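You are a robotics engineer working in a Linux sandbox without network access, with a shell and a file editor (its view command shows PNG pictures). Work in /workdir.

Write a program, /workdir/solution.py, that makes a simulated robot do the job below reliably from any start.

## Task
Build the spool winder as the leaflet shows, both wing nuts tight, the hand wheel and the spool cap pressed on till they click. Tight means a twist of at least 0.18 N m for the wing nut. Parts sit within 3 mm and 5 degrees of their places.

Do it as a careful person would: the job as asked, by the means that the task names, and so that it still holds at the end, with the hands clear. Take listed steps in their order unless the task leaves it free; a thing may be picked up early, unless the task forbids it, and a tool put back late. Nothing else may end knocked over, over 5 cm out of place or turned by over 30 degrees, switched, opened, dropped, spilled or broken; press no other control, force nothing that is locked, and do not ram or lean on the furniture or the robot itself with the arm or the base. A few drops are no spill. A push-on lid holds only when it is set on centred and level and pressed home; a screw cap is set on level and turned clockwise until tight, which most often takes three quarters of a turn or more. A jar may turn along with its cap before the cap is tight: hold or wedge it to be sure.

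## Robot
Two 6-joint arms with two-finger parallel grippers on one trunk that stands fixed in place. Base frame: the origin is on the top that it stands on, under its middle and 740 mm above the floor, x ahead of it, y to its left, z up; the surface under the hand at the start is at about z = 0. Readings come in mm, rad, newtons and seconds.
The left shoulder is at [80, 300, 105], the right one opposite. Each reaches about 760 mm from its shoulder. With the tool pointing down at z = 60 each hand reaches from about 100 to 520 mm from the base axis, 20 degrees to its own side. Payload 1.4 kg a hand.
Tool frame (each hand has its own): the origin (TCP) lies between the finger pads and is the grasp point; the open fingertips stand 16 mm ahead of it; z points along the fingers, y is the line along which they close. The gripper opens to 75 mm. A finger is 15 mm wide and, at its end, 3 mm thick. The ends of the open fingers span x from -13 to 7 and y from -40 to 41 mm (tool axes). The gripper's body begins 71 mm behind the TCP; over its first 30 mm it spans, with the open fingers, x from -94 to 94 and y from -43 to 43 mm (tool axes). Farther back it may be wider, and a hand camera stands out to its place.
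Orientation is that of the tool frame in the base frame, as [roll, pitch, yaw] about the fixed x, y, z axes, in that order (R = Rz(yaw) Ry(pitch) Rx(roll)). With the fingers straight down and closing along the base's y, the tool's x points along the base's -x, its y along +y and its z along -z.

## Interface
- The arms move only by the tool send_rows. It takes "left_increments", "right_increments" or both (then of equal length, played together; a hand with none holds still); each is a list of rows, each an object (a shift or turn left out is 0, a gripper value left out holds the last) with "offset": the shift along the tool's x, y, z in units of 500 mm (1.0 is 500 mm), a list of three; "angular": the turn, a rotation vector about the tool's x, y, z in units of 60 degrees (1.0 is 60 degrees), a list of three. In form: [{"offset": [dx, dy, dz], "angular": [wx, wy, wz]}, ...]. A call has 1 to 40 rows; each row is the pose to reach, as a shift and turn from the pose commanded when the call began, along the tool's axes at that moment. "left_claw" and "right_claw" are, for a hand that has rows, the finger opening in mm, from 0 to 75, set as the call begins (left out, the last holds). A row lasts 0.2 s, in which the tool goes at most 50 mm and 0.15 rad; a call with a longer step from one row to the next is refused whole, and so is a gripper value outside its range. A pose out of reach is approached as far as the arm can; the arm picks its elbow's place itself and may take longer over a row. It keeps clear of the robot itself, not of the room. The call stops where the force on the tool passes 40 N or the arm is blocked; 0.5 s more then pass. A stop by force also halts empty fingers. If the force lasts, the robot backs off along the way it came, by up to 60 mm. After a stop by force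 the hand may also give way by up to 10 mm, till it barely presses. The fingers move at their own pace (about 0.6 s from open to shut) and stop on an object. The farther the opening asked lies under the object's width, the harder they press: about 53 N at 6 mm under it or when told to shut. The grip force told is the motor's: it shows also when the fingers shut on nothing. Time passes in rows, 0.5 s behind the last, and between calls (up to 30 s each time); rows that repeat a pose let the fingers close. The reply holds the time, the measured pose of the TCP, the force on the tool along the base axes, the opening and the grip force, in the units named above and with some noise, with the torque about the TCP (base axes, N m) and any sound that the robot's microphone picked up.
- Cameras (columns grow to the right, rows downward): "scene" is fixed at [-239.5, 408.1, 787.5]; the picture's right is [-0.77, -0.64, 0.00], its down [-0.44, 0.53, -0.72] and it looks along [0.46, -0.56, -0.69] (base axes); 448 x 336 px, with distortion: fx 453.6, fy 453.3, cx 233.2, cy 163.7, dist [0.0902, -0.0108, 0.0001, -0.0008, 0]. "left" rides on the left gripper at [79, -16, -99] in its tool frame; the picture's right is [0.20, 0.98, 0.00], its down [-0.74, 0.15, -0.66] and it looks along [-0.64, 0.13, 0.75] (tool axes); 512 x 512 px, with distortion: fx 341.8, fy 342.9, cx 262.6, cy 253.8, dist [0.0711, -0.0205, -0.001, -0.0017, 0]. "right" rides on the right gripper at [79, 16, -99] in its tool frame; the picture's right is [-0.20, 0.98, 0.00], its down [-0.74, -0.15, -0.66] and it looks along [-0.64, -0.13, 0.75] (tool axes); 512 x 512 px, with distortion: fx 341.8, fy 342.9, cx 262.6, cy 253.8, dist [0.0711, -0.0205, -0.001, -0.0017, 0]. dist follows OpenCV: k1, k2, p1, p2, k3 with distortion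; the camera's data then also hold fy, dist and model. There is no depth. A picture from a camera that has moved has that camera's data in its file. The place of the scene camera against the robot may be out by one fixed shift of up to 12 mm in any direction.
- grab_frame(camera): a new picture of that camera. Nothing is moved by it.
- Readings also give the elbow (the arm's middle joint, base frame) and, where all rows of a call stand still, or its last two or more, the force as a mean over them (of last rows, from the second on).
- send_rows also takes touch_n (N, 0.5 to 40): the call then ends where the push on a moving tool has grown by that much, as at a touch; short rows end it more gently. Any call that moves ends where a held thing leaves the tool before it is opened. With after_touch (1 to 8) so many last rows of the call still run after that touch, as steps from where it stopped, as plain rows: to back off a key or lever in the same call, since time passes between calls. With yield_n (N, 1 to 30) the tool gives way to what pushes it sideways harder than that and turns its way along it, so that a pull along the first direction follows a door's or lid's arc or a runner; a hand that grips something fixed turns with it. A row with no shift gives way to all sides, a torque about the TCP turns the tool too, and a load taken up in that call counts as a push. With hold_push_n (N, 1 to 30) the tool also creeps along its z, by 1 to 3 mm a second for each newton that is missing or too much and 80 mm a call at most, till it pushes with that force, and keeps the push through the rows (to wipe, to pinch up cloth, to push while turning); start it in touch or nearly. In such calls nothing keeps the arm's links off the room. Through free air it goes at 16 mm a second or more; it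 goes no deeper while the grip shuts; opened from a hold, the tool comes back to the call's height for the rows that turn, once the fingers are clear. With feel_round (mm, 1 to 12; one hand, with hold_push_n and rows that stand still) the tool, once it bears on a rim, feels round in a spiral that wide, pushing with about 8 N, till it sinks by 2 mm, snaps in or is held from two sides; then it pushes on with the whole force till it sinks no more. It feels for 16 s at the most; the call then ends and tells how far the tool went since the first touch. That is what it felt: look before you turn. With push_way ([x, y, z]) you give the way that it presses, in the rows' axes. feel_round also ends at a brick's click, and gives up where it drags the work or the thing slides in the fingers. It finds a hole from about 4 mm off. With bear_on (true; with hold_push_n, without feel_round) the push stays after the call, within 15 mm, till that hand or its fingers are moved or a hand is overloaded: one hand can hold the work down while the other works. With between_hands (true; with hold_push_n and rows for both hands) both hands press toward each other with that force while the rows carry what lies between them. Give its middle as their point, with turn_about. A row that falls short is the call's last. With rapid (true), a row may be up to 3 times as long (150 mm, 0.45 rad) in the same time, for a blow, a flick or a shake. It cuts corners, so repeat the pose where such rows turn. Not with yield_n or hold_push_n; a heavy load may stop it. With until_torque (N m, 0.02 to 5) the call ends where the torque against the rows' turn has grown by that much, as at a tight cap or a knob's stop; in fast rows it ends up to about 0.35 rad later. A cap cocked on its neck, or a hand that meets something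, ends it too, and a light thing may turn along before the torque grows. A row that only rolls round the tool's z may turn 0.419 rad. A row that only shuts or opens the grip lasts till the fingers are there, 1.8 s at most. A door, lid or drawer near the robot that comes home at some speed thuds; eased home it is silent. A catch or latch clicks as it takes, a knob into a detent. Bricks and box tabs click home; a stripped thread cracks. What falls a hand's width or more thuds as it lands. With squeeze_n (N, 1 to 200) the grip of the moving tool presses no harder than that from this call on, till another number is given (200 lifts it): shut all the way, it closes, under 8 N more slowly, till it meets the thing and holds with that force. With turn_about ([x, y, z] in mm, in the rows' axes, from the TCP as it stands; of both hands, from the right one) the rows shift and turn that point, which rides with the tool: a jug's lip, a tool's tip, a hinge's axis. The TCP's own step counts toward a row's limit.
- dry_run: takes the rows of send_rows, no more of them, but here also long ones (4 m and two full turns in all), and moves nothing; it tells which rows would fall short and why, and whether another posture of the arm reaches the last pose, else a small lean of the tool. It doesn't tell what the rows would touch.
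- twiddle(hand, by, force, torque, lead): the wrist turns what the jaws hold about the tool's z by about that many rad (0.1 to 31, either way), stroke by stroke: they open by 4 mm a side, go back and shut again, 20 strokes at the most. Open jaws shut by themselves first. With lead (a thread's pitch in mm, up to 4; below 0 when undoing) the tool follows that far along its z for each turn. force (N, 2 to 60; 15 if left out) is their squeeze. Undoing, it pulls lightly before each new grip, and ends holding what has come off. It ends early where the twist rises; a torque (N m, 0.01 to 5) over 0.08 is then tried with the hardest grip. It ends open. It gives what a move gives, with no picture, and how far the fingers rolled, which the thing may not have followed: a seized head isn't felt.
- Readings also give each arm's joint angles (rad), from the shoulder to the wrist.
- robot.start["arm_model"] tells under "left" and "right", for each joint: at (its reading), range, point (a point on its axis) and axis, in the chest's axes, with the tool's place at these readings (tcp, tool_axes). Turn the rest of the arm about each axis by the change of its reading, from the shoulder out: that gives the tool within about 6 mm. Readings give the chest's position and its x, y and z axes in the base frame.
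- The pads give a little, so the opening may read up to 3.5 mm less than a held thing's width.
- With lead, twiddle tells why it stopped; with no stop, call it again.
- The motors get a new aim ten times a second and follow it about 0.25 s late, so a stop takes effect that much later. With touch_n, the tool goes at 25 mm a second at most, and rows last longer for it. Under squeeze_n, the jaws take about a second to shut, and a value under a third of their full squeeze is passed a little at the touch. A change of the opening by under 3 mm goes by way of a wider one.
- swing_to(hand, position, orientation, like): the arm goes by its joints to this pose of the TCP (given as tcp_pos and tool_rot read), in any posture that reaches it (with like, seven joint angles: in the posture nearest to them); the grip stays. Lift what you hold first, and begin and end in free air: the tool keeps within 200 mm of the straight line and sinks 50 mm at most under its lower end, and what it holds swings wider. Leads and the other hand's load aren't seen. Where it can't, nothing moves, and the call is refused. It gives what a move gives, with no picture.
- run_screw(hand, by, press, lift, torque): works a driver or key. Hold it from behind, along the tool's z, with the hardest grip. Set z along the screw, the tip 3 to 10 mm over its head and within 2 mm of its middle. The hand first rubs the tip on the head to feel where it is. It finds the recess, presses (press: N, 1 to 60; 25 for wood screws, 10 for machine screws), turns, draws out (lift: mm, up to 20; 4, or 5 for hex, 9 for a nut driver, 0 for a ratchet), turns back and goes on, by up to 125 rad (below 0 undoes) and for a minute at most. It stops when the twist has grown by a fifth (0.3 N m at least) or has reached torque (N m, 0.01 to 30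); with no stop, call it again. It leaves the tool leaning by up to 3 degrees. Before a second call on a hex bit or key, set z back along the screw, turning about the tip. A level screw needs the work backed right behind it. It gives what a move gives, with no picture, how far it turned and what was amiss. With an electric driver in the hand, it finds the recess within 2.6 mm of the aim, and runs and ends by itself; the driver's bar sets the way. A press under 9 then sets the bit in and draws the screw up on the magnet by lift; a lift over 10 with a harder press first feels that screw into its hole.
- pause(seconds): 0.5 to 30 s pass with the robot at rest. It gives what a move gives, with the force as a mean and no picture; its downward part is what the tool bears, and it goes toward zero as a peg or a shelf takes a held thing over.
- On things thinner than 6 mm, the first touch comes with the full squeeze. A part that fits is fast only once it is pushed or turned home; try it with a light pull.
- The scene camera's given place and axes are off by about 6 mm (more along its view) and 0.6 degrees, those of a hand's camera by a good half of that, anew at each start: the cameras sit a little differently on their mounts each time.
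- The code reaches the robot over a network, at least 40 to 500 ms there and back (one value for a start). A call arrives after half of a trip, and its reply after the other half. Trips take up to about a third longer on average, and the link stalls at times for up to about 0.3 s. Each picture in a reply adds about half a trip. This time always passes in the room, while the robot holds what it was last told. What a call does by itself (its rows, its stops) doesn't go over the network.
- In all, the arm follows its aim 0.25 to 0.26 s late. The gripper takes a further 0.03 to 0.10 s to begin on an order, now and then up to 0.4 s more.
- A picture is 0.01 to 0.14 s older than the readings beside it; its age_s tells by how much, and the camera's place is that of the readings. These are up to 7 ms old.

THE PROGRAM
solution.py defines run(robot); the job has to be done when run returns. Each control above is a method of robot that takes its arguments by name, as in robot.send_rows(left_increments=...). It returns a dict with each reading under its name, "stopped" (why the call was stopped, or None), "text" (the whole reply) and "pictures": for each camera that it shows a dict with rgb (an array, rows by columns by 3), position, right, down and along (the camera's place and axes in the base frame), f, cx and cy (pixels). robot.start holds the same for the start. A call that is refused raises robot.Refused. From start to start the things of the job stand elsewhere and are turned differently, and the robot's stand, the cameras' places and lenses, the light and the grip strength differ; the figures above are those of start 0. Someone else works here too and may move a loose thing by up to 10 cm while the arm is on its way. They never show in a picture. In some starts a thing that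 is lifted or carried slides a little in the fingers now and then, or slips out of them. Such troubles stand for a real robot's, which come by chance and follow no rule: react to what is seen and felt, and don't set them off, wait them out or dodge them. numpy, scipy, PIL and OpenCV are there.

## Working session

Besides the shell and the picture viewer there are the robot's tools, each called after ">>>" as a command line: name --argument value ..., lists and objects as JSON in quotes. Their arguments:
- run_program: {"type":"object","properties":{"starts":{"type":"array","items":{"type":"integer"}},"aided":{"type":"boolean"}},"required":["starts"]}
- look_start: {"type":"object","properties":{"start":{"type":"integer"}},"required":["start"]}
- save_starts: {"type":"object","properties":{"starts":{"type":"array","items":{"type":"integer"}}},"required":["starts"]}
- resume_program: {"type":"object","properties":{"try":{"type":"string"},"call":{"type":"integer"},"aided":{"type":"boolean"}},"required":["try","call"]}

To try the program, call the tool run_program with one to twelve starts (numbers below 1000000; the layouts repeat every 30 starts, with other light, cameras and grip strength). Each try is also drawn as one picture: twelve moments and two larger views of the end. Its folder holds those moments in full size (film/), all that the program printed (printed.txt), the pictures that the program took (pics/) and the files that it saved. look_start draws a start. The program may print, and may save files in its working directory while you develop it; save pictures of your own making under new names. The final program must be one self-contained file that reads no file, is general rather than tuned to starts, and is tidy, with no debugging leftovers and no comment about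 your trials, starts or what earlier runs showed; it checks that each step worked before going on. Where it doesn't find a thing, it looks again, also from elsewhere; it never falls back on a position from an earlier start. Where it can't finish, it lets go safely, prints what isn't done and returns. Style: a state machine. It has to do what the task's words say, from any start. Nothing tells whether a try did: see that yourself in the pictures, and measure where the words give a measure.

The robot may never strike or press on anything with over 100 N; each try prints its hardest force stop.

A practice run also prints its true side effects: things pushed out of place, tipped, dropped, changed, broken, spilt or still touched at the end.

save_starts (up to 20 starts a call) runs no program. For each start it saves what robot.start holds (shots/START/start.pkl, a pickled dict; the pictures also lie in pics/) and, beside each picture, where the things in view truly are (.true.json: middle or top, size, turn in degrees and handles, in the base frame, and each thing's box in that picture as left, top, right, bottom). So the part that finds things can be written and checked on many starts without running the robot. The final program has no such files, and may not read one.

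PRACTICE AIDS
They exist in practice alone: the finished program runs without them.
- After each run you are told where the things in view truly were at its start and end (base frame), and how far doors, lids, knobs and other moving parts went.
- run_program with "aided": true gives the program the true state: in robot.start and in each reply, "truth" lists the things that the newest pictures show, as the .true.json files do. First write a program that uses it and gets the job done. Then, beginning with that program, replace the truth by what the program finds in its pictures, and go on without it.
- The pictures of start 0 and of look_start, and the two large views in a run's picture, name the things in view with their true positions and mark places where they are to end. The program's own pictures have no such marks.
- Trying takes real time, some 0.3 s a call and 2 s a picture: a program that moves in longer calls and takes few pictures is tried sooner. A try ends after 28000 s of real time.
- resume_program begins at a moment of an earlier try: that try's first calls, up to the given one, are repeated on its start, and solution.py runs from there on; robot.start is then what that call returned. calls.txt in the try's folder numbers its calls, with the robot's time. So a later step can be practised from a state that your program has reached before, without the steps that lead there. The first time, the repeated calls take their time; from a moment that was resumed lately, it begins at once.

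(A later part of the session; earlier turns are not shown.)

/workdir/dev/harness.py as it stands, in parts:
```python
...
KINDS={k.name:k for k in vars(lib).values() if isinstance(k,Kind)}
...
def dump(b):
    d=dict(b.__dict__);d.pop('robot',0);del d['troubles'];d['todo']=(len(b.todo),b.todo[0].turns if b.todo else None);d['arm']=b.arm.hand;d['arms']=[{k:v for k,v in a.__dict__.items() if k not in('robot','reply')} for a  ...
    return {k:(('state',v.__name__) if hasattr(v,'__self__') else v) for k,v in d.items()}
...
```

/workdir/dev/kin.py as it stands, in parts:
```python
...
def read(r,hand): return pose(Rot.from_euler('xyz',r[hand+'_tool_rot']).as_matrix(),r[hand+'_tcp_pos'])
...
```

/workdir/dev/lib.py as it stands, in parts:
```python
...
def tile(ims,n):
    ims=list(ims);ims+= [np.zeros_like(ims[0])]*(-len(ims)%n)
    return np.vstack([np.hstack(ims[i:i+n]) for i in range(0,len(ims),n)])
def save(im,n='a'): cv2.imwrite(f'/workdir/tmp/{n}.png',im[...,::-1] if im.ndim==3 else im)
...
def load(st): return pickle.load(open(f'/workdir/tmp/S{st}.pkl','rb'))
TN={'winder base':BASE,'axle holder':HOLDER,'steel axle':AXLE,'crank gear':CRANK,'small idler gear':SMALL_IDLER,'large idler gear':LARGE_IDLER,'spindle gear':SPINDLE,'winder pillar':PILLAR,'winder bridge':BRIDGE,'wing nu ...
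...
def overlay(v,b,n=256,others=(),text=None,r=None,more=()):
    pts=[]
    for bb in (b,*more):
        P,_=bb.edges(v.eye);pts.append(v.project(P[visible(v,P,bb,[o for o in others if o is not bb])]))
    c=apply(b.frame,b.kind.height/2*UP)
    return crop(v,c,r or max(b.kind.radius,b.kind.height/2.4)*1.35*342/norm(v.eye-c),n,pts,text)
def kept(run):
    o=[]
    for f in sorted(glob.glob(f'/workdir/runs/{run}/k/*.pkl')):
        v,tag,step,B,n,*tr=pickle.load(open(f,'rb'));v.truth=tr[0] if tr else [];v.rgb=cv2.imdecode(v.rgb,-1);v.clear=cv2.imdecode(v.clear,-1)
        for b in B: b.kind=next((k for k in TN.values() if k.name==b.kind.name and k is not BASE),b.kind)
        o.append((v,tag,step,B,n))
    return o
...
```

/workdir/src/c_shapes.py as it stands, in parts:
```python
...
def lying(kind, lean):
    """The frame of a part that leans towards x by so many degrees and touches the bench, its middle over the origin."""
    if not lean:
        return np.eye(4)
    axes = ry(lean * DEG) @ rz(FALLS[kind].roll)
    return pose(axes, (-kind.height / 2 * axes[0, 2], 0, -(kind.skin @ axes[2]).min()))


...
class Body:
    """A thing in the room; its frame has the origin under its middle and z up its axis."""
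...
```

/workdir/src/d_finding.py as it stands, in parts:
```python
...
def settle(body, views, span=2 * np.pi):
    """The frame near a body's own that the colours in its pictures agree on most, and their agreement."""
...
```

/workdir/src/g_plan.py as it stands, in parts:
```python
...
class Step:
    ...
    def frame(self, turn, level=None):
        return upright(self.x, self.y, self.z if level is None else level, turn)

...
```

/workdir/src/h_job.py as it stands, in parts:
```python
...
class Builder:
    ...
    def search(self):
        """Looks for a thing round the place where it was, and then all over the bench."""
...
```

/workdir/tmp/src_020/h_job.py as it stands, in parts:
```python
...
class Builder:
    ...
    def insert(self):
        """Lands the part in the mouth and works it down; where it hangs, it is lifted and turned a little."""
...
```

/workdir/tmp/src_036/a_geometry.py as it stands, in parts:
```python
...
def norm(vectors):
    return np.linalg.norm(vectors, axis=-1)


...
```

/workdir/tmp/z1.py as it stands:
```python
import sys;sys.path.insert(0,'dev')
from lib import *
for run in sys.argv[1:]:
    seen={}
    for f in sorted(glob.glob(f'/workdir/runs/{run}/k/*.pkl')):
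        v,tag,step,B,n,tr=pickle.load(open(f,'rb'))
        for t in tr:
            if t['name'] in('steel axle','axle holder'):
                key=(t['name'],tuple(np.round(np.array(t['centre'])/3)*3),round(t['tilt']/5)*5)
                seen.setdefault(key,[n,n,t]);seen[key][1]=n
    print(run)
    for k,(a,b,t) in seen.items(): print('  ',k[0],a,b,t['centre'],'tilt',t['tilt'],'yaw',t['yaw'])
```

View /workdir/tmp/a.png

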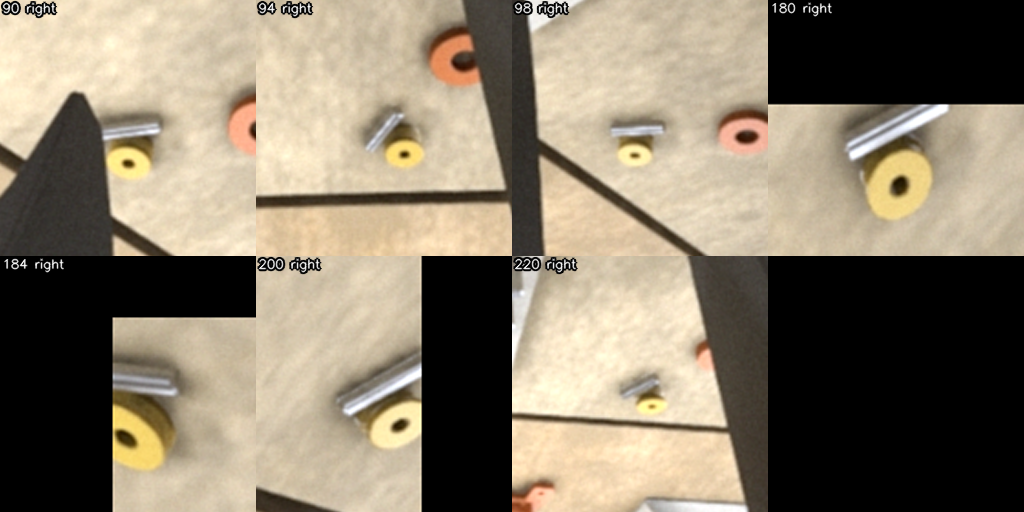

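```bash
cd /workdir && cat > tmp/z3.py <<'E'
import sys;sys.path.insert(0,'dev')
from lib import *
ims=[]
for run in sys.argv[1:]:
  for v,tag,step,B,n in kept(run):
    if tag=='approach' and B[0].kind is AXLE and B[0].lean:
        c=[t for t in v.truth if t['name']=='steel axle' and 20<t['tilt']<160]
        t=min(c,key=lambda t:norm(np.array(t['centre'])-B[0].middle)) if c else None
        ax=B[0].frame[:3,2]
        print(run,n,v.hand,B[0].middle,round(np.degrees(np.arctan2(ax[1],ax[0]))),'TRUE',t and (t['centre'],t['tilt'],t['yaw']))
        ims.append(overlay(v,B[0],200,text=f'{run[9:]} {n}',r=60))
save(tile(ims[:35],7))
E
python3 tmp/z3.py 038_start90 038_start101 | head -70
```

```text
038_start90 134 right [ 387.2  -202.46   17.9 ] -165 TRUE None
038_start90 164 right [195.31 -13.46   3.9 ] -82 TRUE None
038_start90 168 right [195.23  -5.96   3.9 ] -86 TRUE None
038_start90 172 right [190.19  -3.42   3.9 ] -85 TRUE None
038_start90 176 right [191.56  -4.47   3.9 ] -85 TRUE None
038_start90 187 left [195.03  -2.98   3.9 ] -84 TRUE None
038_start90 197 left [198.09  -3.56   3.9 ] -84 TRUE None
038_start90 208 right [194.24  -5.43   3.9 ] -79 TRUE None
038_start90 212 right [197.7   -0.77   3.9 ] -78 TRUE None
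038_start90 216 right [195.78   2.11   3.9 ] -79 TRUE None
038_start90 226 right [205.13 -11.39   3.9 ] -78 TRUE None
038_start90 230 right [207.7  -22.49   3.9 ] -104 TRUE None
038_start90 234 right [209.29 -23.14   3.9 ] -85 TRUE None
038_start90 238 right [208.88 -20.85   3.9 ] -77 TRUE None
038_start90 248 right [208.24 -28.47   3.9 ] -78 TRUE None
038_start90 252 right [204.98 -26.13   3.9 ] -78 TRUE None
038_start90 263 left [204.52 -26.9    3.9 ] -78 TRUE None
038_start90 273 left [207.52 -24.5    3.9 ] -78 TRUE None
038_start90 284 right [206.56 -23.83   3.9 ] -74 TRUE None
038_start90 294 right [204.14 -21.85   3.9 ] -74 TRUE None
038_start90 304 right [212.86  -9.18   3.9 ] -74 TRUE None
038_start90 308 right [214.95  -4.41   3.9 ] -74 TRUE None
038_start90 313 left [213.58  -2.74   3.9 ] -94 TRUE None
038_start90 318 right [212.84  -3.83   3.9 ] -95 TRUE None
038_start90 329 left [210.38  -3.37   3.9 ] -95 TRUE None
038_start90 340 right [209.03  -4.12   3.9 ] -76 TRUE None
038_start90 344 right [202.97 -10.33   3.9 ] -85 TRUE None
038_start90 348 right [199.54  -8.81   3.9 ] -84 TRUE None
038_start90 352 right [195.09 -11.06   3.9 ] -84 TRUE None
038_start90 356 right [208.17  -2.09   3.9 ] -78 TRUE None
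038_start90 360 right [210.81  -2.98   3.9 ] -76 TRUE None
038_start90 371 left [210.33 -14.78   3.9 ] -113 TRUE None
038_start90 376 right [206.75 -13.13   3.9 ] -113 TRUE None
038_start90 380 right [204.75 -12.82   3.9 ] -129 TRUE None
038_start90 384 right [197.95  -4.68   3.9 ] -128 TRUE None
038_start101 184 right [ 401.25 -234.46    3.9 ] -10 TRUE ([390.0, -234.0, 18.0], 90, 81.0)
038_start101 216 right [ 191.14 -154.21    3.9 ] -138 TRUE ([191.0, -160.0, 4.0], 90, 133.0)
038_start101 220 right [ 189.69 -158.64    3.9 ] -138 TRUE ([191.0, -160.0, 4.0], 90, 133.0)
038_start101 224 right [ 190.73 -156.74    3.9 ] -137 TRUE ([191.0, -160.0, 4.0], 90, 133.0)
038_start101 258 left [ 201.32 -152.87    3.9 ] 90 TRUE ([199.0, -152.0, 4.0], 90, 180.0)
038_start101 287 left [ 192.89 -158.      3.9 ] 93 TRUE ([199.0, -152.0, 4.0], 90, 180.0)
038_start101 292 right [ 195.15 -153.88    3.9 ] 89 TRUE ([199.0, -152.0, 4.0], 90, 180.0)
038_start101 296 right [ 195.14 -149.31    3.9 ] 90 TRUE ([199.0, -152.0, 4.0], 90, 180.0)
038_start101 301 left [ 200.96 -159.31    3.9 ] 90 TRUE ([199.0, -152.0, 4.0], 90, 180.0)
038_start101 306 right [ 202.5  -150.78    3.9 ] 91 TRUE ([199.0, -152.0, 4.0], 90, 180.0)
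038_start101 311 left [ 193.47 -157.32    3.9 ] 87 TRUE ([199.0, -152.0, 4.0], 90, 180.0)
038_start101 490 left [ 201.15 -154.48    3.9 ] 90 TRUE ([199.0, -152.0, 4.0], 90, 180.0)
```

View /workdir/tmp/a.png

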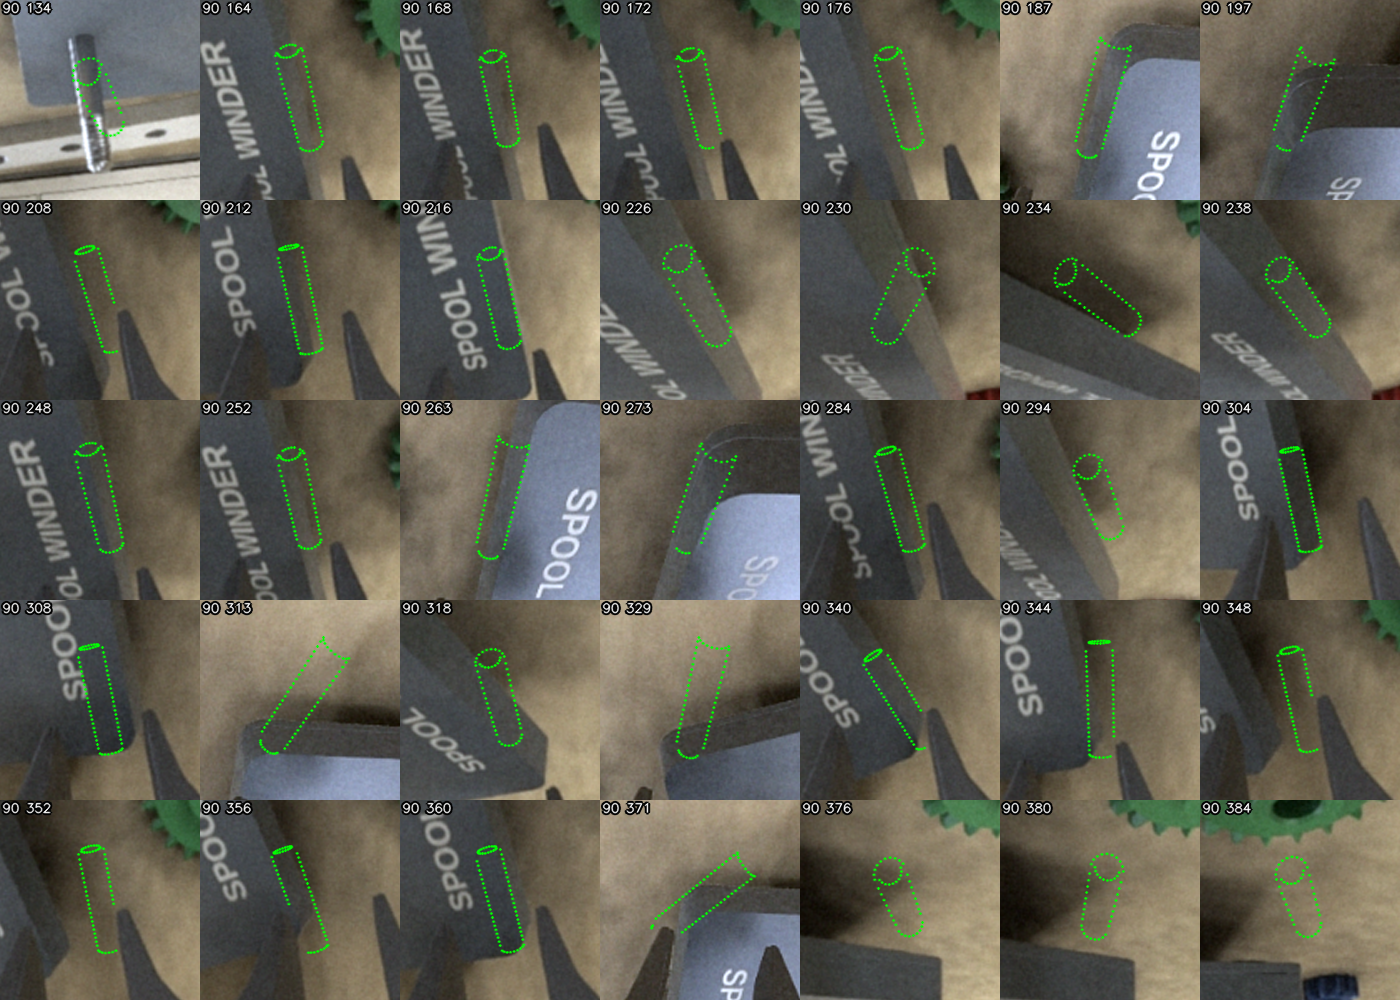

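```bash
cd /workdir && grep -c DROP runs/*/out.txt | grep -v ':0' | awk -F'[/_:]' '{a[$2]+=$NF} END{for(k in a) print k,a[k]}' | sort | tr '\n' ';'; echo; python3 tmp/z1.py 038_start90 | head; grep -B14 -m1 'found axle' runs/038_start90/out.txt | cut -c1-120; grep -A8 -m1 '== axle right \[ 401' runs/038_start90/out.txt | cut -c1-150; cat src/b_camera.py | sed -n 1,135p
```

```text
038 32;
038_start90
   steel axle 78 102 [255.0, -291.0, 21.0] tilt 0 yaw -90.0
   steel axle 78 360 [255.0, -323.0, 21.0] tilt 0 yaw -90.0
   steel axle 78 78 [255.0, -355.0, 21.0] tilt 0 yaw -90.0
   steel axle 78 252 [255.0, -387.0, 21.0] tilt 0 yaw -90.0
   steel axle 86 86 [364.0, -52.0, 46.0] tilt 0 yaw -44.0
   steel axle 98 125 [364.0, -52.0, 21.0] tilt 0 yaw -44.0
   steel axle 117 263 [253.0, -291.0, 21.0] tilt 0 yaw -91.0
   axle holder 134 134 [254.0, -356.0, 7.0] tilt 0 yaw -89.0
   steel axle 146 176 [268.0, -23.0, 27.0] tilt 14 yaw -27.0
 129   170       hit axle 0 [ 348.78 -326.11   17.  ] 0.34 -2
 129   170       hit axle 0 [ 348.78 -326.11   17.  ] 0.34 -2
 129   170       hit axle 0 [ 439.28 -125.61   17.  ] 0.33 -3
 129   170       hit axle 90 [ 355.78 -331.11    3.9 ] 0.33 -2
 129   170       hit axle 0 [ 380.78 -204.61   17.  ] 0.33 -3
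 129   170       hit axle 0 [ 369.82 -206.6    31.  ] 0.33 -1
 129   170       hit axle 0 [ 349.28 -326.11   17.  ] 0.32 -2
 129   170       hit axle 0 [ 370.82 -206.6    31.  ] 0.32 0
 129   170       hit axle 0 [ 349.28 -326.11   17.  ] 0.32 -2
 129   170       hit axle 90 [ 447.28 -122.61    3.9 ] 0.32 -3
 129   170       hit axle 0 [ 370.78 -283.11   17.  ] 0.32 -2
 129   170       hit axle 0 [ 382.78 -204.61   17.  ] 0.32 -3
 129   170       hit axle 0 [ 371.78 -283.61   17.  ] 0.32 -2
 129   170       hit axle 90 [ 394.78 -203.11    3.9 ] 0.31 -3
 129   170 found axle [ 401.74 -199.7    17.9 ] lean 90 moved [101.01  40.96  13.9 ]
 130   201 == axle right [ 401.74 -199.7    17.9 ] lean 90 cost 3.7 tilt 46 -44 turn 58 FERRY [250. -50.]
 134   212 seen axle [1.87 1.7  0.  ] turn 0.2 0.52
 136   217 closed 5.2 off [-0.05  0.11 -1.29]
 138   223   !! send_rows stopped in row 19 (right hand): the held thing left the tool; the commanded pose is now the measured one ['stopped in row 19
 138   223 SETBACK carry stopped in row 19 (right hand): the held thing left the tool; the commanded pose is now the measured one
 159   268       hit axle 90 [434.31 -94.85   3.9 ] 0.4 -3
 159   268       hit axle 0 [ 460.31 -264.85   17.  ] 0.35 -1
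 159   268       hit axle 0 [429.81 -89.35  17.  ] 0.35 -1
 159   268       hit axle 90 [ 448.31 -121.35    3.9 ] 0.32 -3
# ---------------------------------------------------------------- cameras

CAMERA_MOUNT = {"left": pose(rot(np.radians([-34.334, -27.963, 74.698])), (79, -16.3, -99)),
                "right": pose(rot(np.radians([-29.511, -36.227, 96.821])), (79, 16.3, -99))}
FULLY_OPEN = 75.0
# Straight stretches of a finger's outline (tool axes, y from its pad) and how many points to use on each.
FINGER_EDGES = [((-8.2, -0.4, 13), (-43.2, 1.8, -25), 16), ((5.4, 4.45, 7), (5.55, 8.5, -15), 10),
                ((5.65, 13.4, -25), (5.6, 21.8, -45), 8), ((-3, 0, 16), (3, 0, 16), 3),
                ((5.2, 0.5, 16), (5.6, 1.5, 16), 2)]
FINGER_OUTLINE = np.array([(5.5, 0, 16), (5.5, 2.8, 16), (5.5, 4.5, 7), (5.5, 8.5, -14), (5.5, 15.5, -30),
                           (5.5, 22, -45), (5.5, 30, -62), (5.5, 30, -75), (-30, 3, -68), (-62, 3, -45),
                           (-43, 1.8, -25), (-24, 0.5, -4), (-5.5, -0.5, 16)])
PALM_ROW = 405
BENCH_COLOUR = np.array([0.80, 0.74, 0.625], np.float32)


def sample(image, pixels, how=cv2.INTER_LINEAR):
    """Image values at pixel places of any shape; zero outside the image."""
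    flat = np.asarray(pixels, np.float32).reshape(-1, 2)
    rows = np.resize(flat, (len(flat) // 512 + 1, 512, 2))
    values = cv2.remap(image, rows, None, how).reshape((-1,) + image.shape[2:])
    return values[:len(flat)].reshape(pixels.shape[:-1] + image.shape[2:])


class View:
    """One picture of a hand camera, with the place it was taken from."""

    def __init__(self, picture, hand, q, opening):
        self.rgb, self.hand, self.q, self.opening = np.asarray(picture["rgb"], np.uint8), hand, q, opening
        self.focal = np.array([picture["f"], picture.get("fy", picture["f"])])
        self.middle = np.array([picture["cx"], picture["cy"]])
        self.distortion = np.array(picture.get("dist", np.zeros(5)), float)
        self.tool = self.camera = self.clear = self.gain = None

    def locate(self, model):
        """Takes the camera's place and colour balance from the arm model and masks the fingers."""
        self.tool, self.gain = model.tool(self.q), model.gain
        self.camera = self.tool @ model.camera_mount
        fingers = np.zeros(self.rgb.shape[:2], np.uint8)
        for side in (1, -1):
            outline = (FINGER_OUTLINE + (0, self.opening / 2, 0)) * (1, side, 1)
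            cv2.fillPoly(fingers, [self.project(apply(self.tool, outline)).round().astype(np.int32)], 1)
        fingers[PALM_ROW:] = fingers[0] = fingers[:, 0] = fingers[:, -1] = 1
        self.clear = 1 - cv2.dilate(fingers, np.ones((7, 7), np.uint8))
        return self

    @property
    def eye(self):
        return self.camera[:3, 3]

    def project(self, points):
        local = (np.asarray(points) - self.eye) @ self.camera[:3, :3]
        depth = np.maximum(local[..., 2], 1e-3)
        x, y = np.clip(local[..., 0] / depth, -1.3, 1.3), np.clip(local[..., 1] / depth, -1.3, 1.3)
        k1, k2, p1, p2 = self.distortion[:4]
        r2 = x * x + y * y
        scale = 1 + k1 * r2 + k2 * r2 * r2
        bent = np.stack([x * scale + 2 * p1 * x * y + p2 * (r2 + 2 * x * x),
                         y * scale + p1 * (r2 + 2 * y * y) + 2 * p2 * x * y], -1)
        return bent * self.focal + self.middle

    def rays(self, pixels):
        bent = (np.array(pixels, float).reshape(-1, 1, 2) - self.middle) / self.focal
        straight = cv2.undistortPoints(bent, np.eye(3), self.distortion).reshape(-1, 2)
        return np.c_[straight, np.ones(len(straight))] @ self.camera[:3, :3].T

    def on_level(self, pixels, z):
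        rays = self.rays(pixels)
        return self.eye + rays * ((z - self.eye[2]) / np.minimum(rays[:, 2:], -1e-3))

    def sees(self, pixels):
        return sample(self.clear, pixels, cv2.INTER_NEAREST) > 0

    def light(self):
        """The balanced picture in linear light, in which blur does not shift edges."""
        return self.colours() ** 2

    def colours(self):
        """The picture, balanced so that white is about (1, 1, 1)."""
        return self.rgb * self.gain


def edge_profiles(image, pixels, normals, reach):
    """Contrast along each normal, at every half pixel from just beyond -reach to just beyond reach."""
    along = normals[:, None, ::-1] * (1, -1)
    scan = pixels[:, None] + np.arange(-reach - 1, reach + 1.01, 0.5)[:, None] * normals[:, None]
    profile = sample(image, np.array([scan - along, scan, scan + along])).mean(0)
    return norm((profile[:, 2:] - profile[:, :-2]) / (profile.mean(1, keepdims=True) + 0.03))


def find_edges(image, pixels, normals, reach):
    """Offset along each normal of the strongest nearby step in the image, and its contrast."""
    slope = edge_profiles(image, pixels, normals, reach)
    steps = np.arange(-reach, reach + 0.01, 0.5)
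    peaks = slope[:, 1:-1] * (slope[:, 1:-1] >= np.maximum(slope[:, :-2], slope[:, 2:]))
    best = np.argmax(peaks * (1 - 0.4 * (steps / reach) ** 2), 1)
    before, peak, after = (slope[np.arange(len(best)), best + i] for i in range(3))
    fraction = np.clip(0.5 * (before - after) / np.minimum(before - 2 * peak + after, -1e-6), -1, 1)
    return steps[best] + 0.5 * fraction, peaks[np.arange(len(best)), best]


def edge_normals(view, points, tangents):
    pixels = view.project(points)
    return pixels, unit(view.project(points + 0.05 * tangents) - pixels)[:, ::-1] * (-1, 1)


# ---------------------------------------------------------------- self-calibration

# Spread of the unknowns of one arm: joint offsets, camera mount, foot of the arm.
MODEL_SPREAD = np.array([0.04] * 6 + [2.4, 2.4, 4.5, 0.004, 0.004, 0.004] + [12, 3, 3, 0.02, 0.02, 1e-6])
PLAY_SPREAD = np.array([2.3, 0.7, 0.7, 2.0, 1.5, 1.5]) * 1e-3


class ArmModel:
    """Maps motor angles to where the tool and its camera really are, and back."""

    def __init__(self, hand, errors=np.zeros(len(MODEL_SPREAD)), gain=None):
        self.hand, self.errors, self.gain = hand, errors, gain
        self.camera_mount = CAMERA_MOUNT[hand] @ twist(errors[6:12])
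        self.foot = shift(*ROOT[hand]) @ twist(errors[12:]) @ shift(*-ROOT[hand])

    def tool(self, q):
        return self.foot @ forward(self.hand, q + self.errors[:6] + sag(self.hand, q))

    def camera(self, q):
        return self.tool(q) @ self.camera_mount

    def joints(self, tool):
        q = backward(self.hand, inverse(self.foot) @ tool)
        return None if q is None else q - self.errors[:6] - sag(self.hand, q - self.errors[:6])


def bench_gain(views):
    """Channel gains that give the bench, which fills most pictures, its usual colour."""
    pixels = np.concatenate([view.rgb[:200:4, ::4].reshape(-1, 3) for view in views]) + 1.0
```

```bash
cd /workdir && python3 tmp/z3.py 038_start101 038_start92 038_start97 038_start105 038_start112 | tail -n +13
```

```text
038_start92 163 right [ 362.9  -223.62   17.9 ] 34 TRUE ([364.0, -225.0, 18.0], 90, -56.0)
038_start92 197 left [ 194.37 -148.08    3.9 ] 135 TRUE ([197.0, -154.0, 4.0], 90, 45.0)
038_start92 202 left [ 193.58 -149.08    3.9 ] 135 TRUE ([197.0, -154.0, 4.0], 90, 45.0)
038_start97 165 left [ 144.31 -144.91   17.9 ] 9 TRUE ([145.0, -144.0, 18.0], 90, -81.0)
038_start105 131 right [ 181.5  -228.55    3.9 ] 0 TRUE ([180.0, -227.0, 4.0], 90, -88.0)
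038_start105 163 left [ 202.45 -102.88    3.9 ] 179 TRUE ([206.0, -32.0, 4.0], 90, -90.0)
038_start105 191 right [205.99 -29.83   3.9 ] -179 TRUE ([206.0, -32.0, 4.0], 90, -90.0)
038_start105 224 right [252.71 -49.81   3.9 ] -179 TRUE ([249.0, -51.0, 4.0], 90, -90.0)
038_start105 347 left [ 360.12 -143.96    3.9 ] 113 TRUE ([362.0, -145.0, 4.0], 90, 24.0)
038_start112 128 right [ 356.65 -469.61    3.9 ] -49 TRUE ([354.0, -470.0, 4.0], 90, -139.0)
038_start112 158 right [ 449.08 -399.24    3.9 ] -89 TRUE ([449.0, -400.0, 4.0], 90, -180.0)
038_start112 188 right [ 448.34 -400.46    3.9 ] -91 TRUE ([448.0, -399.0, 4.0], 90, 0.0)
038_start112 218 right [ 449.74 -350.96    3.9 ] -90 TRUE ([449.0, -351.0, 4.0], 90, -180.0)
038_start112 248 right [ 448.02 -350.55    3.9 ] -135 TRUE ([448.0, -351.0, 4.0], 90, 135.0)
038_start112 348 right [ 346.38 -441.18    3.9 ] 108 TRUE ([349.0, -440.0, 4.0], 90, 18.0)
038_start112 378 right [ 246.63 -447.43    3.9 ] 0 TRUE ([248.0, -449.0, 4.0], 90, 90.0)
038_start112 409 right [ 252.22 -399.9     3.9 ] 47 TRUE ([249.0, -399.0, 4.0], 90, -45.0)
038_start112 413 right [ 247.49 -404.62    3.9 ] 48 TRUE ([249.0, -399.0, 4.0], 90, -45.0)
038_start112 417 right [ 248.16 -403.81    3.9 ] 48 TRUE ([249.0, -399.0, 4.0], 90, -45.0)
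038_start112 447 right [ 247.93 -454.25    3.9 ] 0 TRUE ([247.0, -451.0, 4.0], 90, 90.0)
038_start112 478 right [ 248.92 -401.32    3.9 ] 45 TRUE ([248.0, -398.0, 4.0], 90, -45.0)
038_start112 509 right [ 247.4  -394.14    3.9 ] 136 TRUE ([247.0, -397.0, 4.0], 90, 45.0)
038_start112 552 right [ 241.19 -317.55    3.9 ] 67 TRUE ([241.0, -317.0, 4.0], 90, -22.0)
038_start112 582 right [ 244.81 -298.99    3.9 ] -60 TRUE ([248.0, -299.0, 4.0], 90, 30.0)
038_start112 613 right [ 242.   -296.37    3.9 ] -60 TRUE ([246.0, -296.0, 4.0], 90, -150.0)
038_start112 617 right [ 242.42 -296.8     3.9 ] -60 TRUE ([246.0, -296.0, 4.0], 90, -150.0)
038_start112 648 right [ 246.38 -296.98    3.9 ] 120 TRUE ([247.0, -298.0, 4.0], 90, -150.0)
```

View /workdir/tmp/a.png

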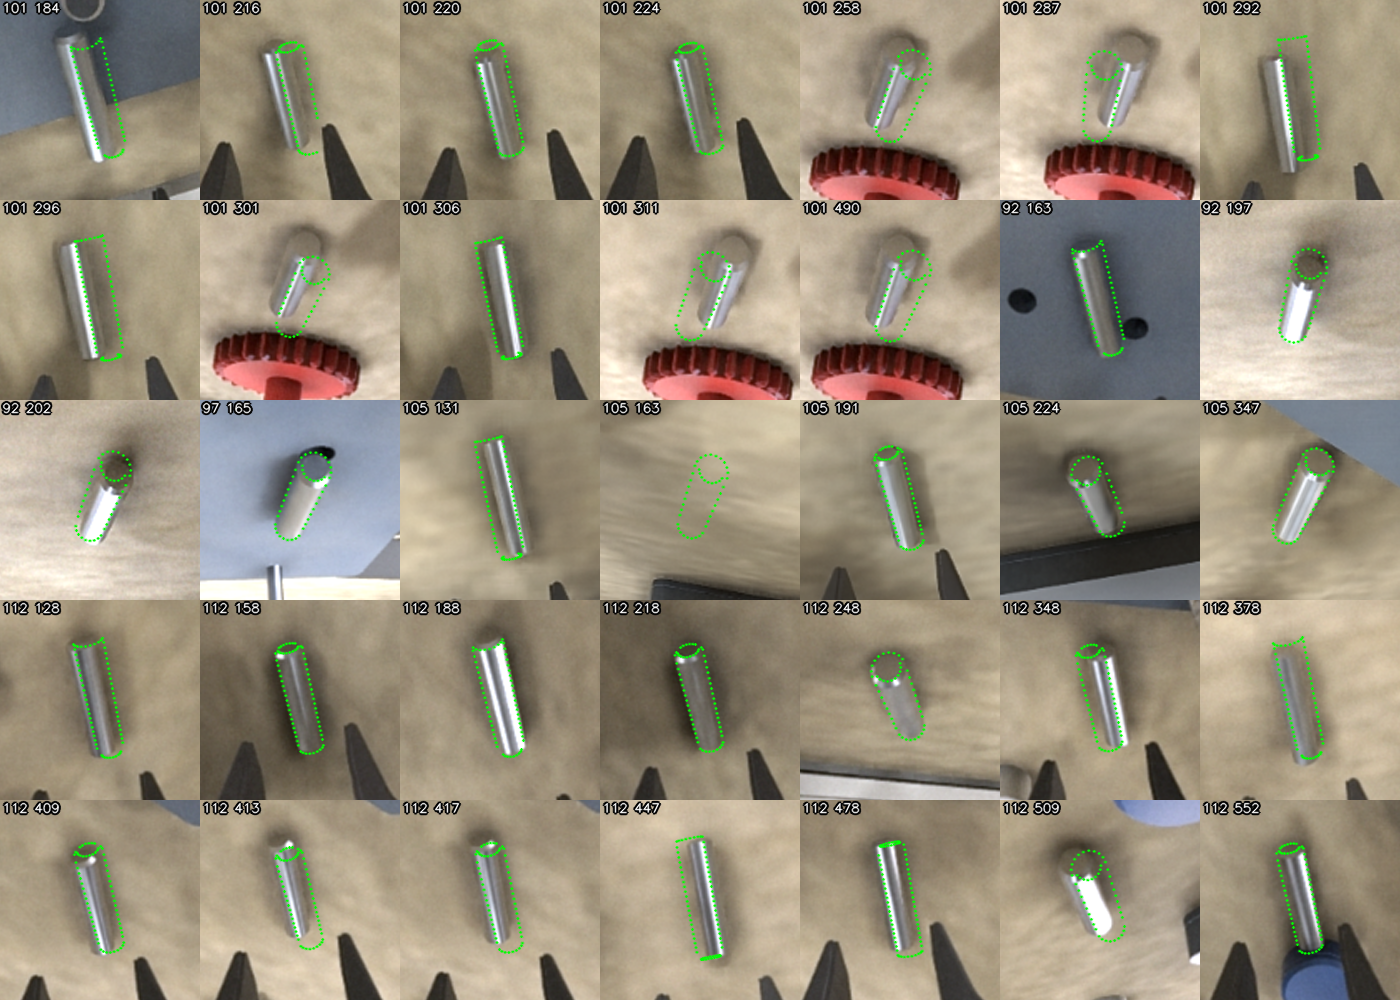

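```bash
cd /workdir && cat > tmp/z4.py <<'E'
import sys;sys.path.insert(0,'dev')
from lib import *
# collect all close-up views of lying parts
D=[]
for d in sorted(glob.glob('runs/0[23]*_start*')):
  run=d[5:]
  if not os.path.exists(d+'/out.txt') or not re.search(r'== .* lean [1-9]',open(d+'/out.txt').read()): continue
  try: K=kept(run)
  except Exception as e: print(run,e);continue
  for v,tag,step,B,n in K:
    if tag=='approach' and B[0].lean:
        c=[t for t in v.truth if TN.get(t['name']) is B[0].kind and 20<t['tilt']]
        t=min(c,key=lambda t:norm(np.array(t['centre'])-B[0].middle)) if c else None
        D.append((run,n,v,B[0].kind.name,B[0].frame,t))
pickle.dump(D,open('tmp/lying.pkl','wb'))
import collections;print(collections.Counter((d[3],d[5] is not None) for d in D))
E
python3 tmp/z4.py; cat > tmp/z5.py <<'E'
import sys;sys.path.insert(0,'dev')
from harness import *
D=pickle.load(open('tmp/lying.pkl','rb'));ims=[]
for run,n,v,name,frame,t in D:
    b=Body(KINDS[name],frame)
    if run=='038_start90' and n>230 and n%3: continue
    f,s=settle(b,[v],60*DEG);c=Body(b.kind,f)
    print(run,n,name,b.lean,'score %.2f'%s,'share %.2f'%fit(v,b,(.1,.1,0,0,0,0))[1],*((b.middle-t['centre'],c.middle-t['centre']) if t else ('FALSE',)))
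    if t and name=='axle': ims.append(overlay(v,c,170,text=f'{run[9:]} {n} {s:.2f}',r=60))
save(tile(ims[:48],8))
E
python3 tmp/z5.py
```

```text
Counter({('axle', True): 49, ('axle', False): 38, ('small idler', True): 15, ('pillar', True): 3, ('guide roller', True): 3, ('wing nut', False): 2, ('crank gear', True): 2, ('spindle gear', True): 1, ('small idler', False): 1})
027_start15 228 axle 90 score 0.76 share 0.75 [ 1.91  5.32 -0.1 ] [ 0.91  1.32 -0.1 ]
027_start15 235 axle 90 score 0.75 share 0.80 [ 2.61  5.53 -0.1 ] [ 1.61  0.53 -0.1 ]
027_start15 255 axle 90 score 0.77 share 0.64 [ 1.7   5.35 -0.1 ] [ 1.7   0.35 -0.1 ]
027_start15 275 axle 90 score 0.76 share 0.74 [ 3.03  5.46 -0.1 ] [ 2.03  0.46 -0.1 ]
027_start15 312 axle 90 score 0.62 share 0.33 [  8.47 -12.61  -0.1 ] [ 5.47 -8.61 -0.1 ]
027_start15 339 axle 90 score 0.90 share 0.70 [ 3.44  1.3  -0.1 ] [ 1.44 -0.7  -0.1 ]
027_start15 343 axle 90 score 0.88 share 0.69 [ 3.98  1.23 -0.1 ] [ 1.98 -1.77 -0.1 ]
032_start13 202 axle 90 score 0.55 share 0.47 [ 0.34 -0.92 -0.1 ] [ 0.34 -0.92 -0.1 ]
032_start13 231 axle 90 score 0.59 share 0.64 [ 1.26  0.43 -0.1 ] [ 1.26 -0.57 -0.1 ]
033_start56 523 wing nut 123 score 0.65 share 0.62 FALSE
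033_start56 534 wing nut 123 score 0.00 share 0.23 FALSE
033_start59 178 axle 90 score 0.43 share 0.51 [ 5.23  7.05 -0.1 ] [ 1.23  3.05 -0.1 ]
038_start101 184 axle 90 score 0.57 share 0.73 [ 11.25  -0.46 -14.1 ] [ 11.25  -3.46 -14.1 ]
038_start101 216 axle 90 score 0.80 share 0.60 [ 0.14  5.79 -0.1 ] [ 3.14  1.79 -0.1 ]
038_start101 220 axle 90 score 0.75 share 0.57 [-1.31  1.36 -0.1 ] [ 1.69  2.36 -0.1 ]
038_start101 224 axle 90 score 0.78 share 0.73 [-0.27  3.26 -0.1 ] [ 1.73  1.26 -0.1 ]
038_start101 258 axle 90 score 0.72 share 0.45 [ 2.32 -0.87 -0.1 ] [-0.68 -1.87 -0.1 ]
038_start101 287 axle 90 score 0.73 share 0.67 [-6.11 -6.   -0.1 ] [-2.11 -2.   -0.1 ]
038_start101 292 axle 90 score 0.82 share 0.69 [-3.85 -1.88 -0.1 ] [ 2.15  2.12 -0.1 ]
038_start101 296 axle 90 score 0.84 share 0.59 [-3.86  2.69 -0.1 ] [ 2.14  2.69 -0.1 ]
038_start101 301 axle 90 score 0.71 share 0.56 [ 1.96 -7.31 -0.1 ] [-1.04 -2.31 -0.1 ]
038_start101 306 axle 90 score 0.84 share 0.59 [ 3.5   1.22 -0.1 ] [ 1.5   2.22 -0.1 ]
038_start101 311 axle 90 score 0.72 share 0.47 [-5.53 -5.32 -0.1 ] [-0.53 -2.32 -0.1 ]
038_start101 490 axle 90 score 0.74 share 0.51 [ 2.15 -2.48 -0.1 ] [-0.85 -2.48 -0.1 ]
038_start101 600 crank gear 131 score 0.79 share 0.73 [1.35 0.77 0.48] [1.35 1.77 0.48]
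038_start101 630 crank gear 131 score 0.76 share 0.85 [-0.62 -0.97  0.48] [-0.62  0.03  0.48]
038_start105 131 axle 90 score 0.85 share 0.60 [ 1.5  -1.55 -0.1 ] [ 1.5   0.45 -0.1 ]
038_start105 163 axle 90 score 0.01 share 0.02 [ -3.55 -70.88  -0.1 ] [ -1.55 -70.88  -0.1 ]
038_start105 191 axle 90 score 0.85 share 0.51 [-0.01  2.17 -0.1 ] [ 2.99  0.17 -0.1 ]
038_start105 224 axle 90 score 0.73 share 0.58 [ 3.71  1.19 -0.1 ] [ 9.71 -0.81 -0.1 ]
038_start105 347 axle 90 score 0.76 share 0.81 [-1.88  1.04 -0.1 ] [ 2.12 -5.96 -0.1 ]
038_start112 128 axle 90 score 0.84 share 0.77 [ 2.65  0.39 -0.1 ] [ 1.65 -2.61 -0.1 ]
038_start112 158 axle 90 score 0.74 share 0.82 [ 0.08  0.76 -0.1 ] [ 1.08  0.76 -0.1 ]
038_start112 188 axle 90 score 0.86 share 0.78 [ 0.34 -1.46 -0.1 ] [ 1.34 -3.46 -0.1 ]
038_start112 218 axle 90 score 0.73 share 0.81 [ 0.74  0.04 -0.1 ] [ 1.74  1.04 -0.1 ]
038_start112 248 axle 90 score 0.77 share 0.85 [ 0.02  0.45 -0.1 ] [ 4.02  3.45 -0.1 ]
038_start112 348 axle 90 score 0.86 share 0.65 [-2.62 -1.18 -0.1 ] [ 1.38 -3.18 -0.1 ]
038_start112 378 axle 90 score 0.82 share 0.62 [-1.37  1.57 -0.1 ] [ 2.63 -0.43 -0.1 ]
038_start112 409 axle 90 score 0.80 share 0.60 [ 3.22 -0.9  -0.1 ] [ 0.22 -0.9  -0.1 ]
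038_start112 413 axle 90 score 0.80 share 0.52 [-1.51 -5.62 -0.1 ] [-0.51 -0.62 -0.1 ]
038_start112 417 axle 90 score 0.80 share 0.63 [-0.84 -4.81 -0.1 ] [-0.84 -1.81 -0.1 ]
038_start112 447 axle 90 score 0.83 share 0.69 [ 0.93 -3.25 -0.1 ] [ 1.93 -1.25 -0.1 ]
038_start112 478 axle 90 score 0.88 share 0.66 [ 0.92 -3.32 -0.1 ] [ 0.92 -0.32 -0.1 ]
038_start112 509 axle 90 score 0.66 share 0.51 [ 0.4   2.86 -0.1 ] [ 2.4  -2.14 -0.1 ]
038_start112 552 axle 90 score 0.78 share 0.67 [ 0.19 -0.55 -0.1 ] [ 1.19 -0.55 -0.1 ]
038_start112 582 axle 90 score 0.77 share 0.69 [-3.19  0.01 -0.1 ] [ 0.81 -0.99 -0.1 ]
038_start112 613 axle 90 score 0.83 share 0.64 [-4.   -0.37 -0.1 ] [ 1.   -0.37 -0.1 ]
038_start112 617 axle 90 score 0.79 share 0.65 [-3.58 -0.8  -0.1 ] [ 0.42  0.2  -0.1 ]
038_start112 648 axle 90 score 0.83 share 0.55 [-0.62  1.02 -0.1 ] [ 4.38 -4.98 -0.1 ]
038_start118 334 spindle gear 100 score 0.85 share 0.91 [-0.48  0.57  0.19] [-0.48  0.57  0.19]
038_start90 134 axle 90 score 0.31 share 0.49 FALSE
038_start90 164 axle 90 score 0.34 share 0.63 FALSE
038_start90 168 axle 90 score 0.34 share 0.60 FALSE
038_start90 172 axle 90 score 0.34 share 0.54 FALSE
038_start90 176 axle 90 score 0.36 share 0.63 FALSE
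038_start90 187 axle 90 score 0.52 share 0.82 FALSE
038_start90 197 axle 90 score 0.54 share 0.70 FALSE
038_start90 208 axle 90 score 0.36 share 0.66 FALSE
038_start90 212 axle 90 score 0.45 share 0.68 FALSE
038_start90 216 axle 90 score 0.21 share 0.52 FALSE
038_start90 226 axle 90 score 0.31 share 0.58 FALSE
038_start90 230 axle 90 score 0.18 share 0.63 FALSE
038_start90 234 axle 90 score 0.30 share 0.60 FALSE
038_start90 252 axle 90 score 0.32 share 0.75 FALSE
038_start90 273 axle 90 score 0.54 share 0.61 FALSE
038_start90 294 axle 90 score 0.21 share 0.53 FALSE
038_start90 318 axle 90 score 0.35 share 0.60 FALSE
038_start90 348 axle 90 score 0.42 share 0.53 FALSE
038_start90 360 axle 90 score 0.38 share 0.59 FALSE
038_start90 384 axle 90 score 0.00 share 0.38 FALSE
038_start91 371 small idler 180 score 0.80 share 1.00 [ 0.33  1.23 -0.65] [ 0.33  1.23 -0.65]
038_start91 402 small idler 180 score 0.89 share 0.95 [ 1.04  1.01 -0.65] [ 1.04  1.01 -0.65]
038_start91 435 small idler 180 score 0.92 share 0.95 [ 2.   -1.07 -0.65] [ 2.   -1.07 -0.65]
038_start91 468 small idler 180 score 0.95 share 1.00 [ 2.02 -0.96 -0.65] [ 2.02 -0.96 -0.65]
038_start91 500 small idler 180 score 0.92 share 0.85 [ 2.87 -0.56 -0.65] [ 3.87 -0.56 -0.65]
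038_start91 534 small idler 180 score 0.94 share 1.00 [ 1.02  1.32 -0.65] [ 1.02  1.32 -0.65]
038_start91 566 small idler 180 score 0.94 share 0.95 [ 2.09  2.33 -0.65] [ 2.09  2.33 -0.65]
038_start91 600 small idler 180 score 0.00 share 0.10 [ 56.6  -10.78  -0.65] [ 54.6  -10.78  -0.65]
038_start91 628 small idler 180 score 0.90 share 0.95 [ 1.57  2.35 -0.65] [ 2.57  2.35 -0.65]
038_start91 661 small idler 180 score 0.94 share 1.00 [-0.12  2.47 -0.65] [-0.12  2.47 -0.65]
038_start91 694 small idler 180 score 0.89 share 1.00 [ 0.91  1.51 -0.65] [ 0.91  1.51 -0.65]
038_start91 729 small idler 180 score 0.91 share 0.95 [ 0.79 -1.48 -0.65] [ 0.79 -1.48 -0.65]
038_start91 761 small idler 180 score 0.91 share 0.90 [ 1.71  0.11 -0.65] [ 1.71  1.11 -0.65]
038_start91 792 small idler 180 score 0.88 share 0.90 [ 1.44 -1.31 -1.65] [ 1.44 -1.31 -1.65]
038_start91 808 small idler 180 score 0.95 share 1.00 [ 4.79 -3.1  -1.65] [ 4.79 -3.1  -1.65]
038_start91 820 small idler 180 score 0.00 share 0.30 FALSE
038_start92 163 axle 90 score 0.92 share 0.76 [-1.1   1.38 -0.1 ] [ 0.9   1.38 -0.1 ]
038_start92 197 axle 90 score 0.28 share 0.77 [-2.63  5.92 -0.1 ] [ 3.37  7.92 -0.1 ]
038_start92 202 axle 90 score 0.30 share 0.64 [-3.42  4.92 -0.1 ] [ 3.58  8.92 -0.1 ]
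038_start92 506 pillar 90 score 0.67 share 0.56 [ 5.01 -3.66 -0.02] [ 2.01  0.34 -0.02]
038_start92 510 pillar 90 score 0.69 share 0.54 [ 4.96 -3.25 -0.02] [ 1.96  0.75 -0.02]
038_start92 541 pillar 90 score 0.78 share 0.86 [ 0.27  1.03 -0.02] [ 0.27  0.03 -0.02]
038_start92 861 guide roller 90 score 0.80 share 0.58 [-5.75  5.27  3.98] [-1.75  0.27  3.98]
038_start92 871 guide roller 90 score 1.04 share 0.58 [0.87 3.29 3.98] [0.87 3.29 3.98]
038_start92 875 guide roller 90 score 0.95 share 0.55 [0.54 2.86 3.98] [2.54 3.86 3.98]
038_start94 377 axle 90 score 0.48 share 0.61 FALSE
038_start94 527 axle 90 score 0.48 share 0.61 FALSE
038_start94 531 axle 90 score 0.44 share 0.47 FALSE
038_start97 165 axle 90 score 0.69 share 0.83 [-0.69 -0.91 -0.1 ] [-6.69 -0.91 -0.1 ]
```

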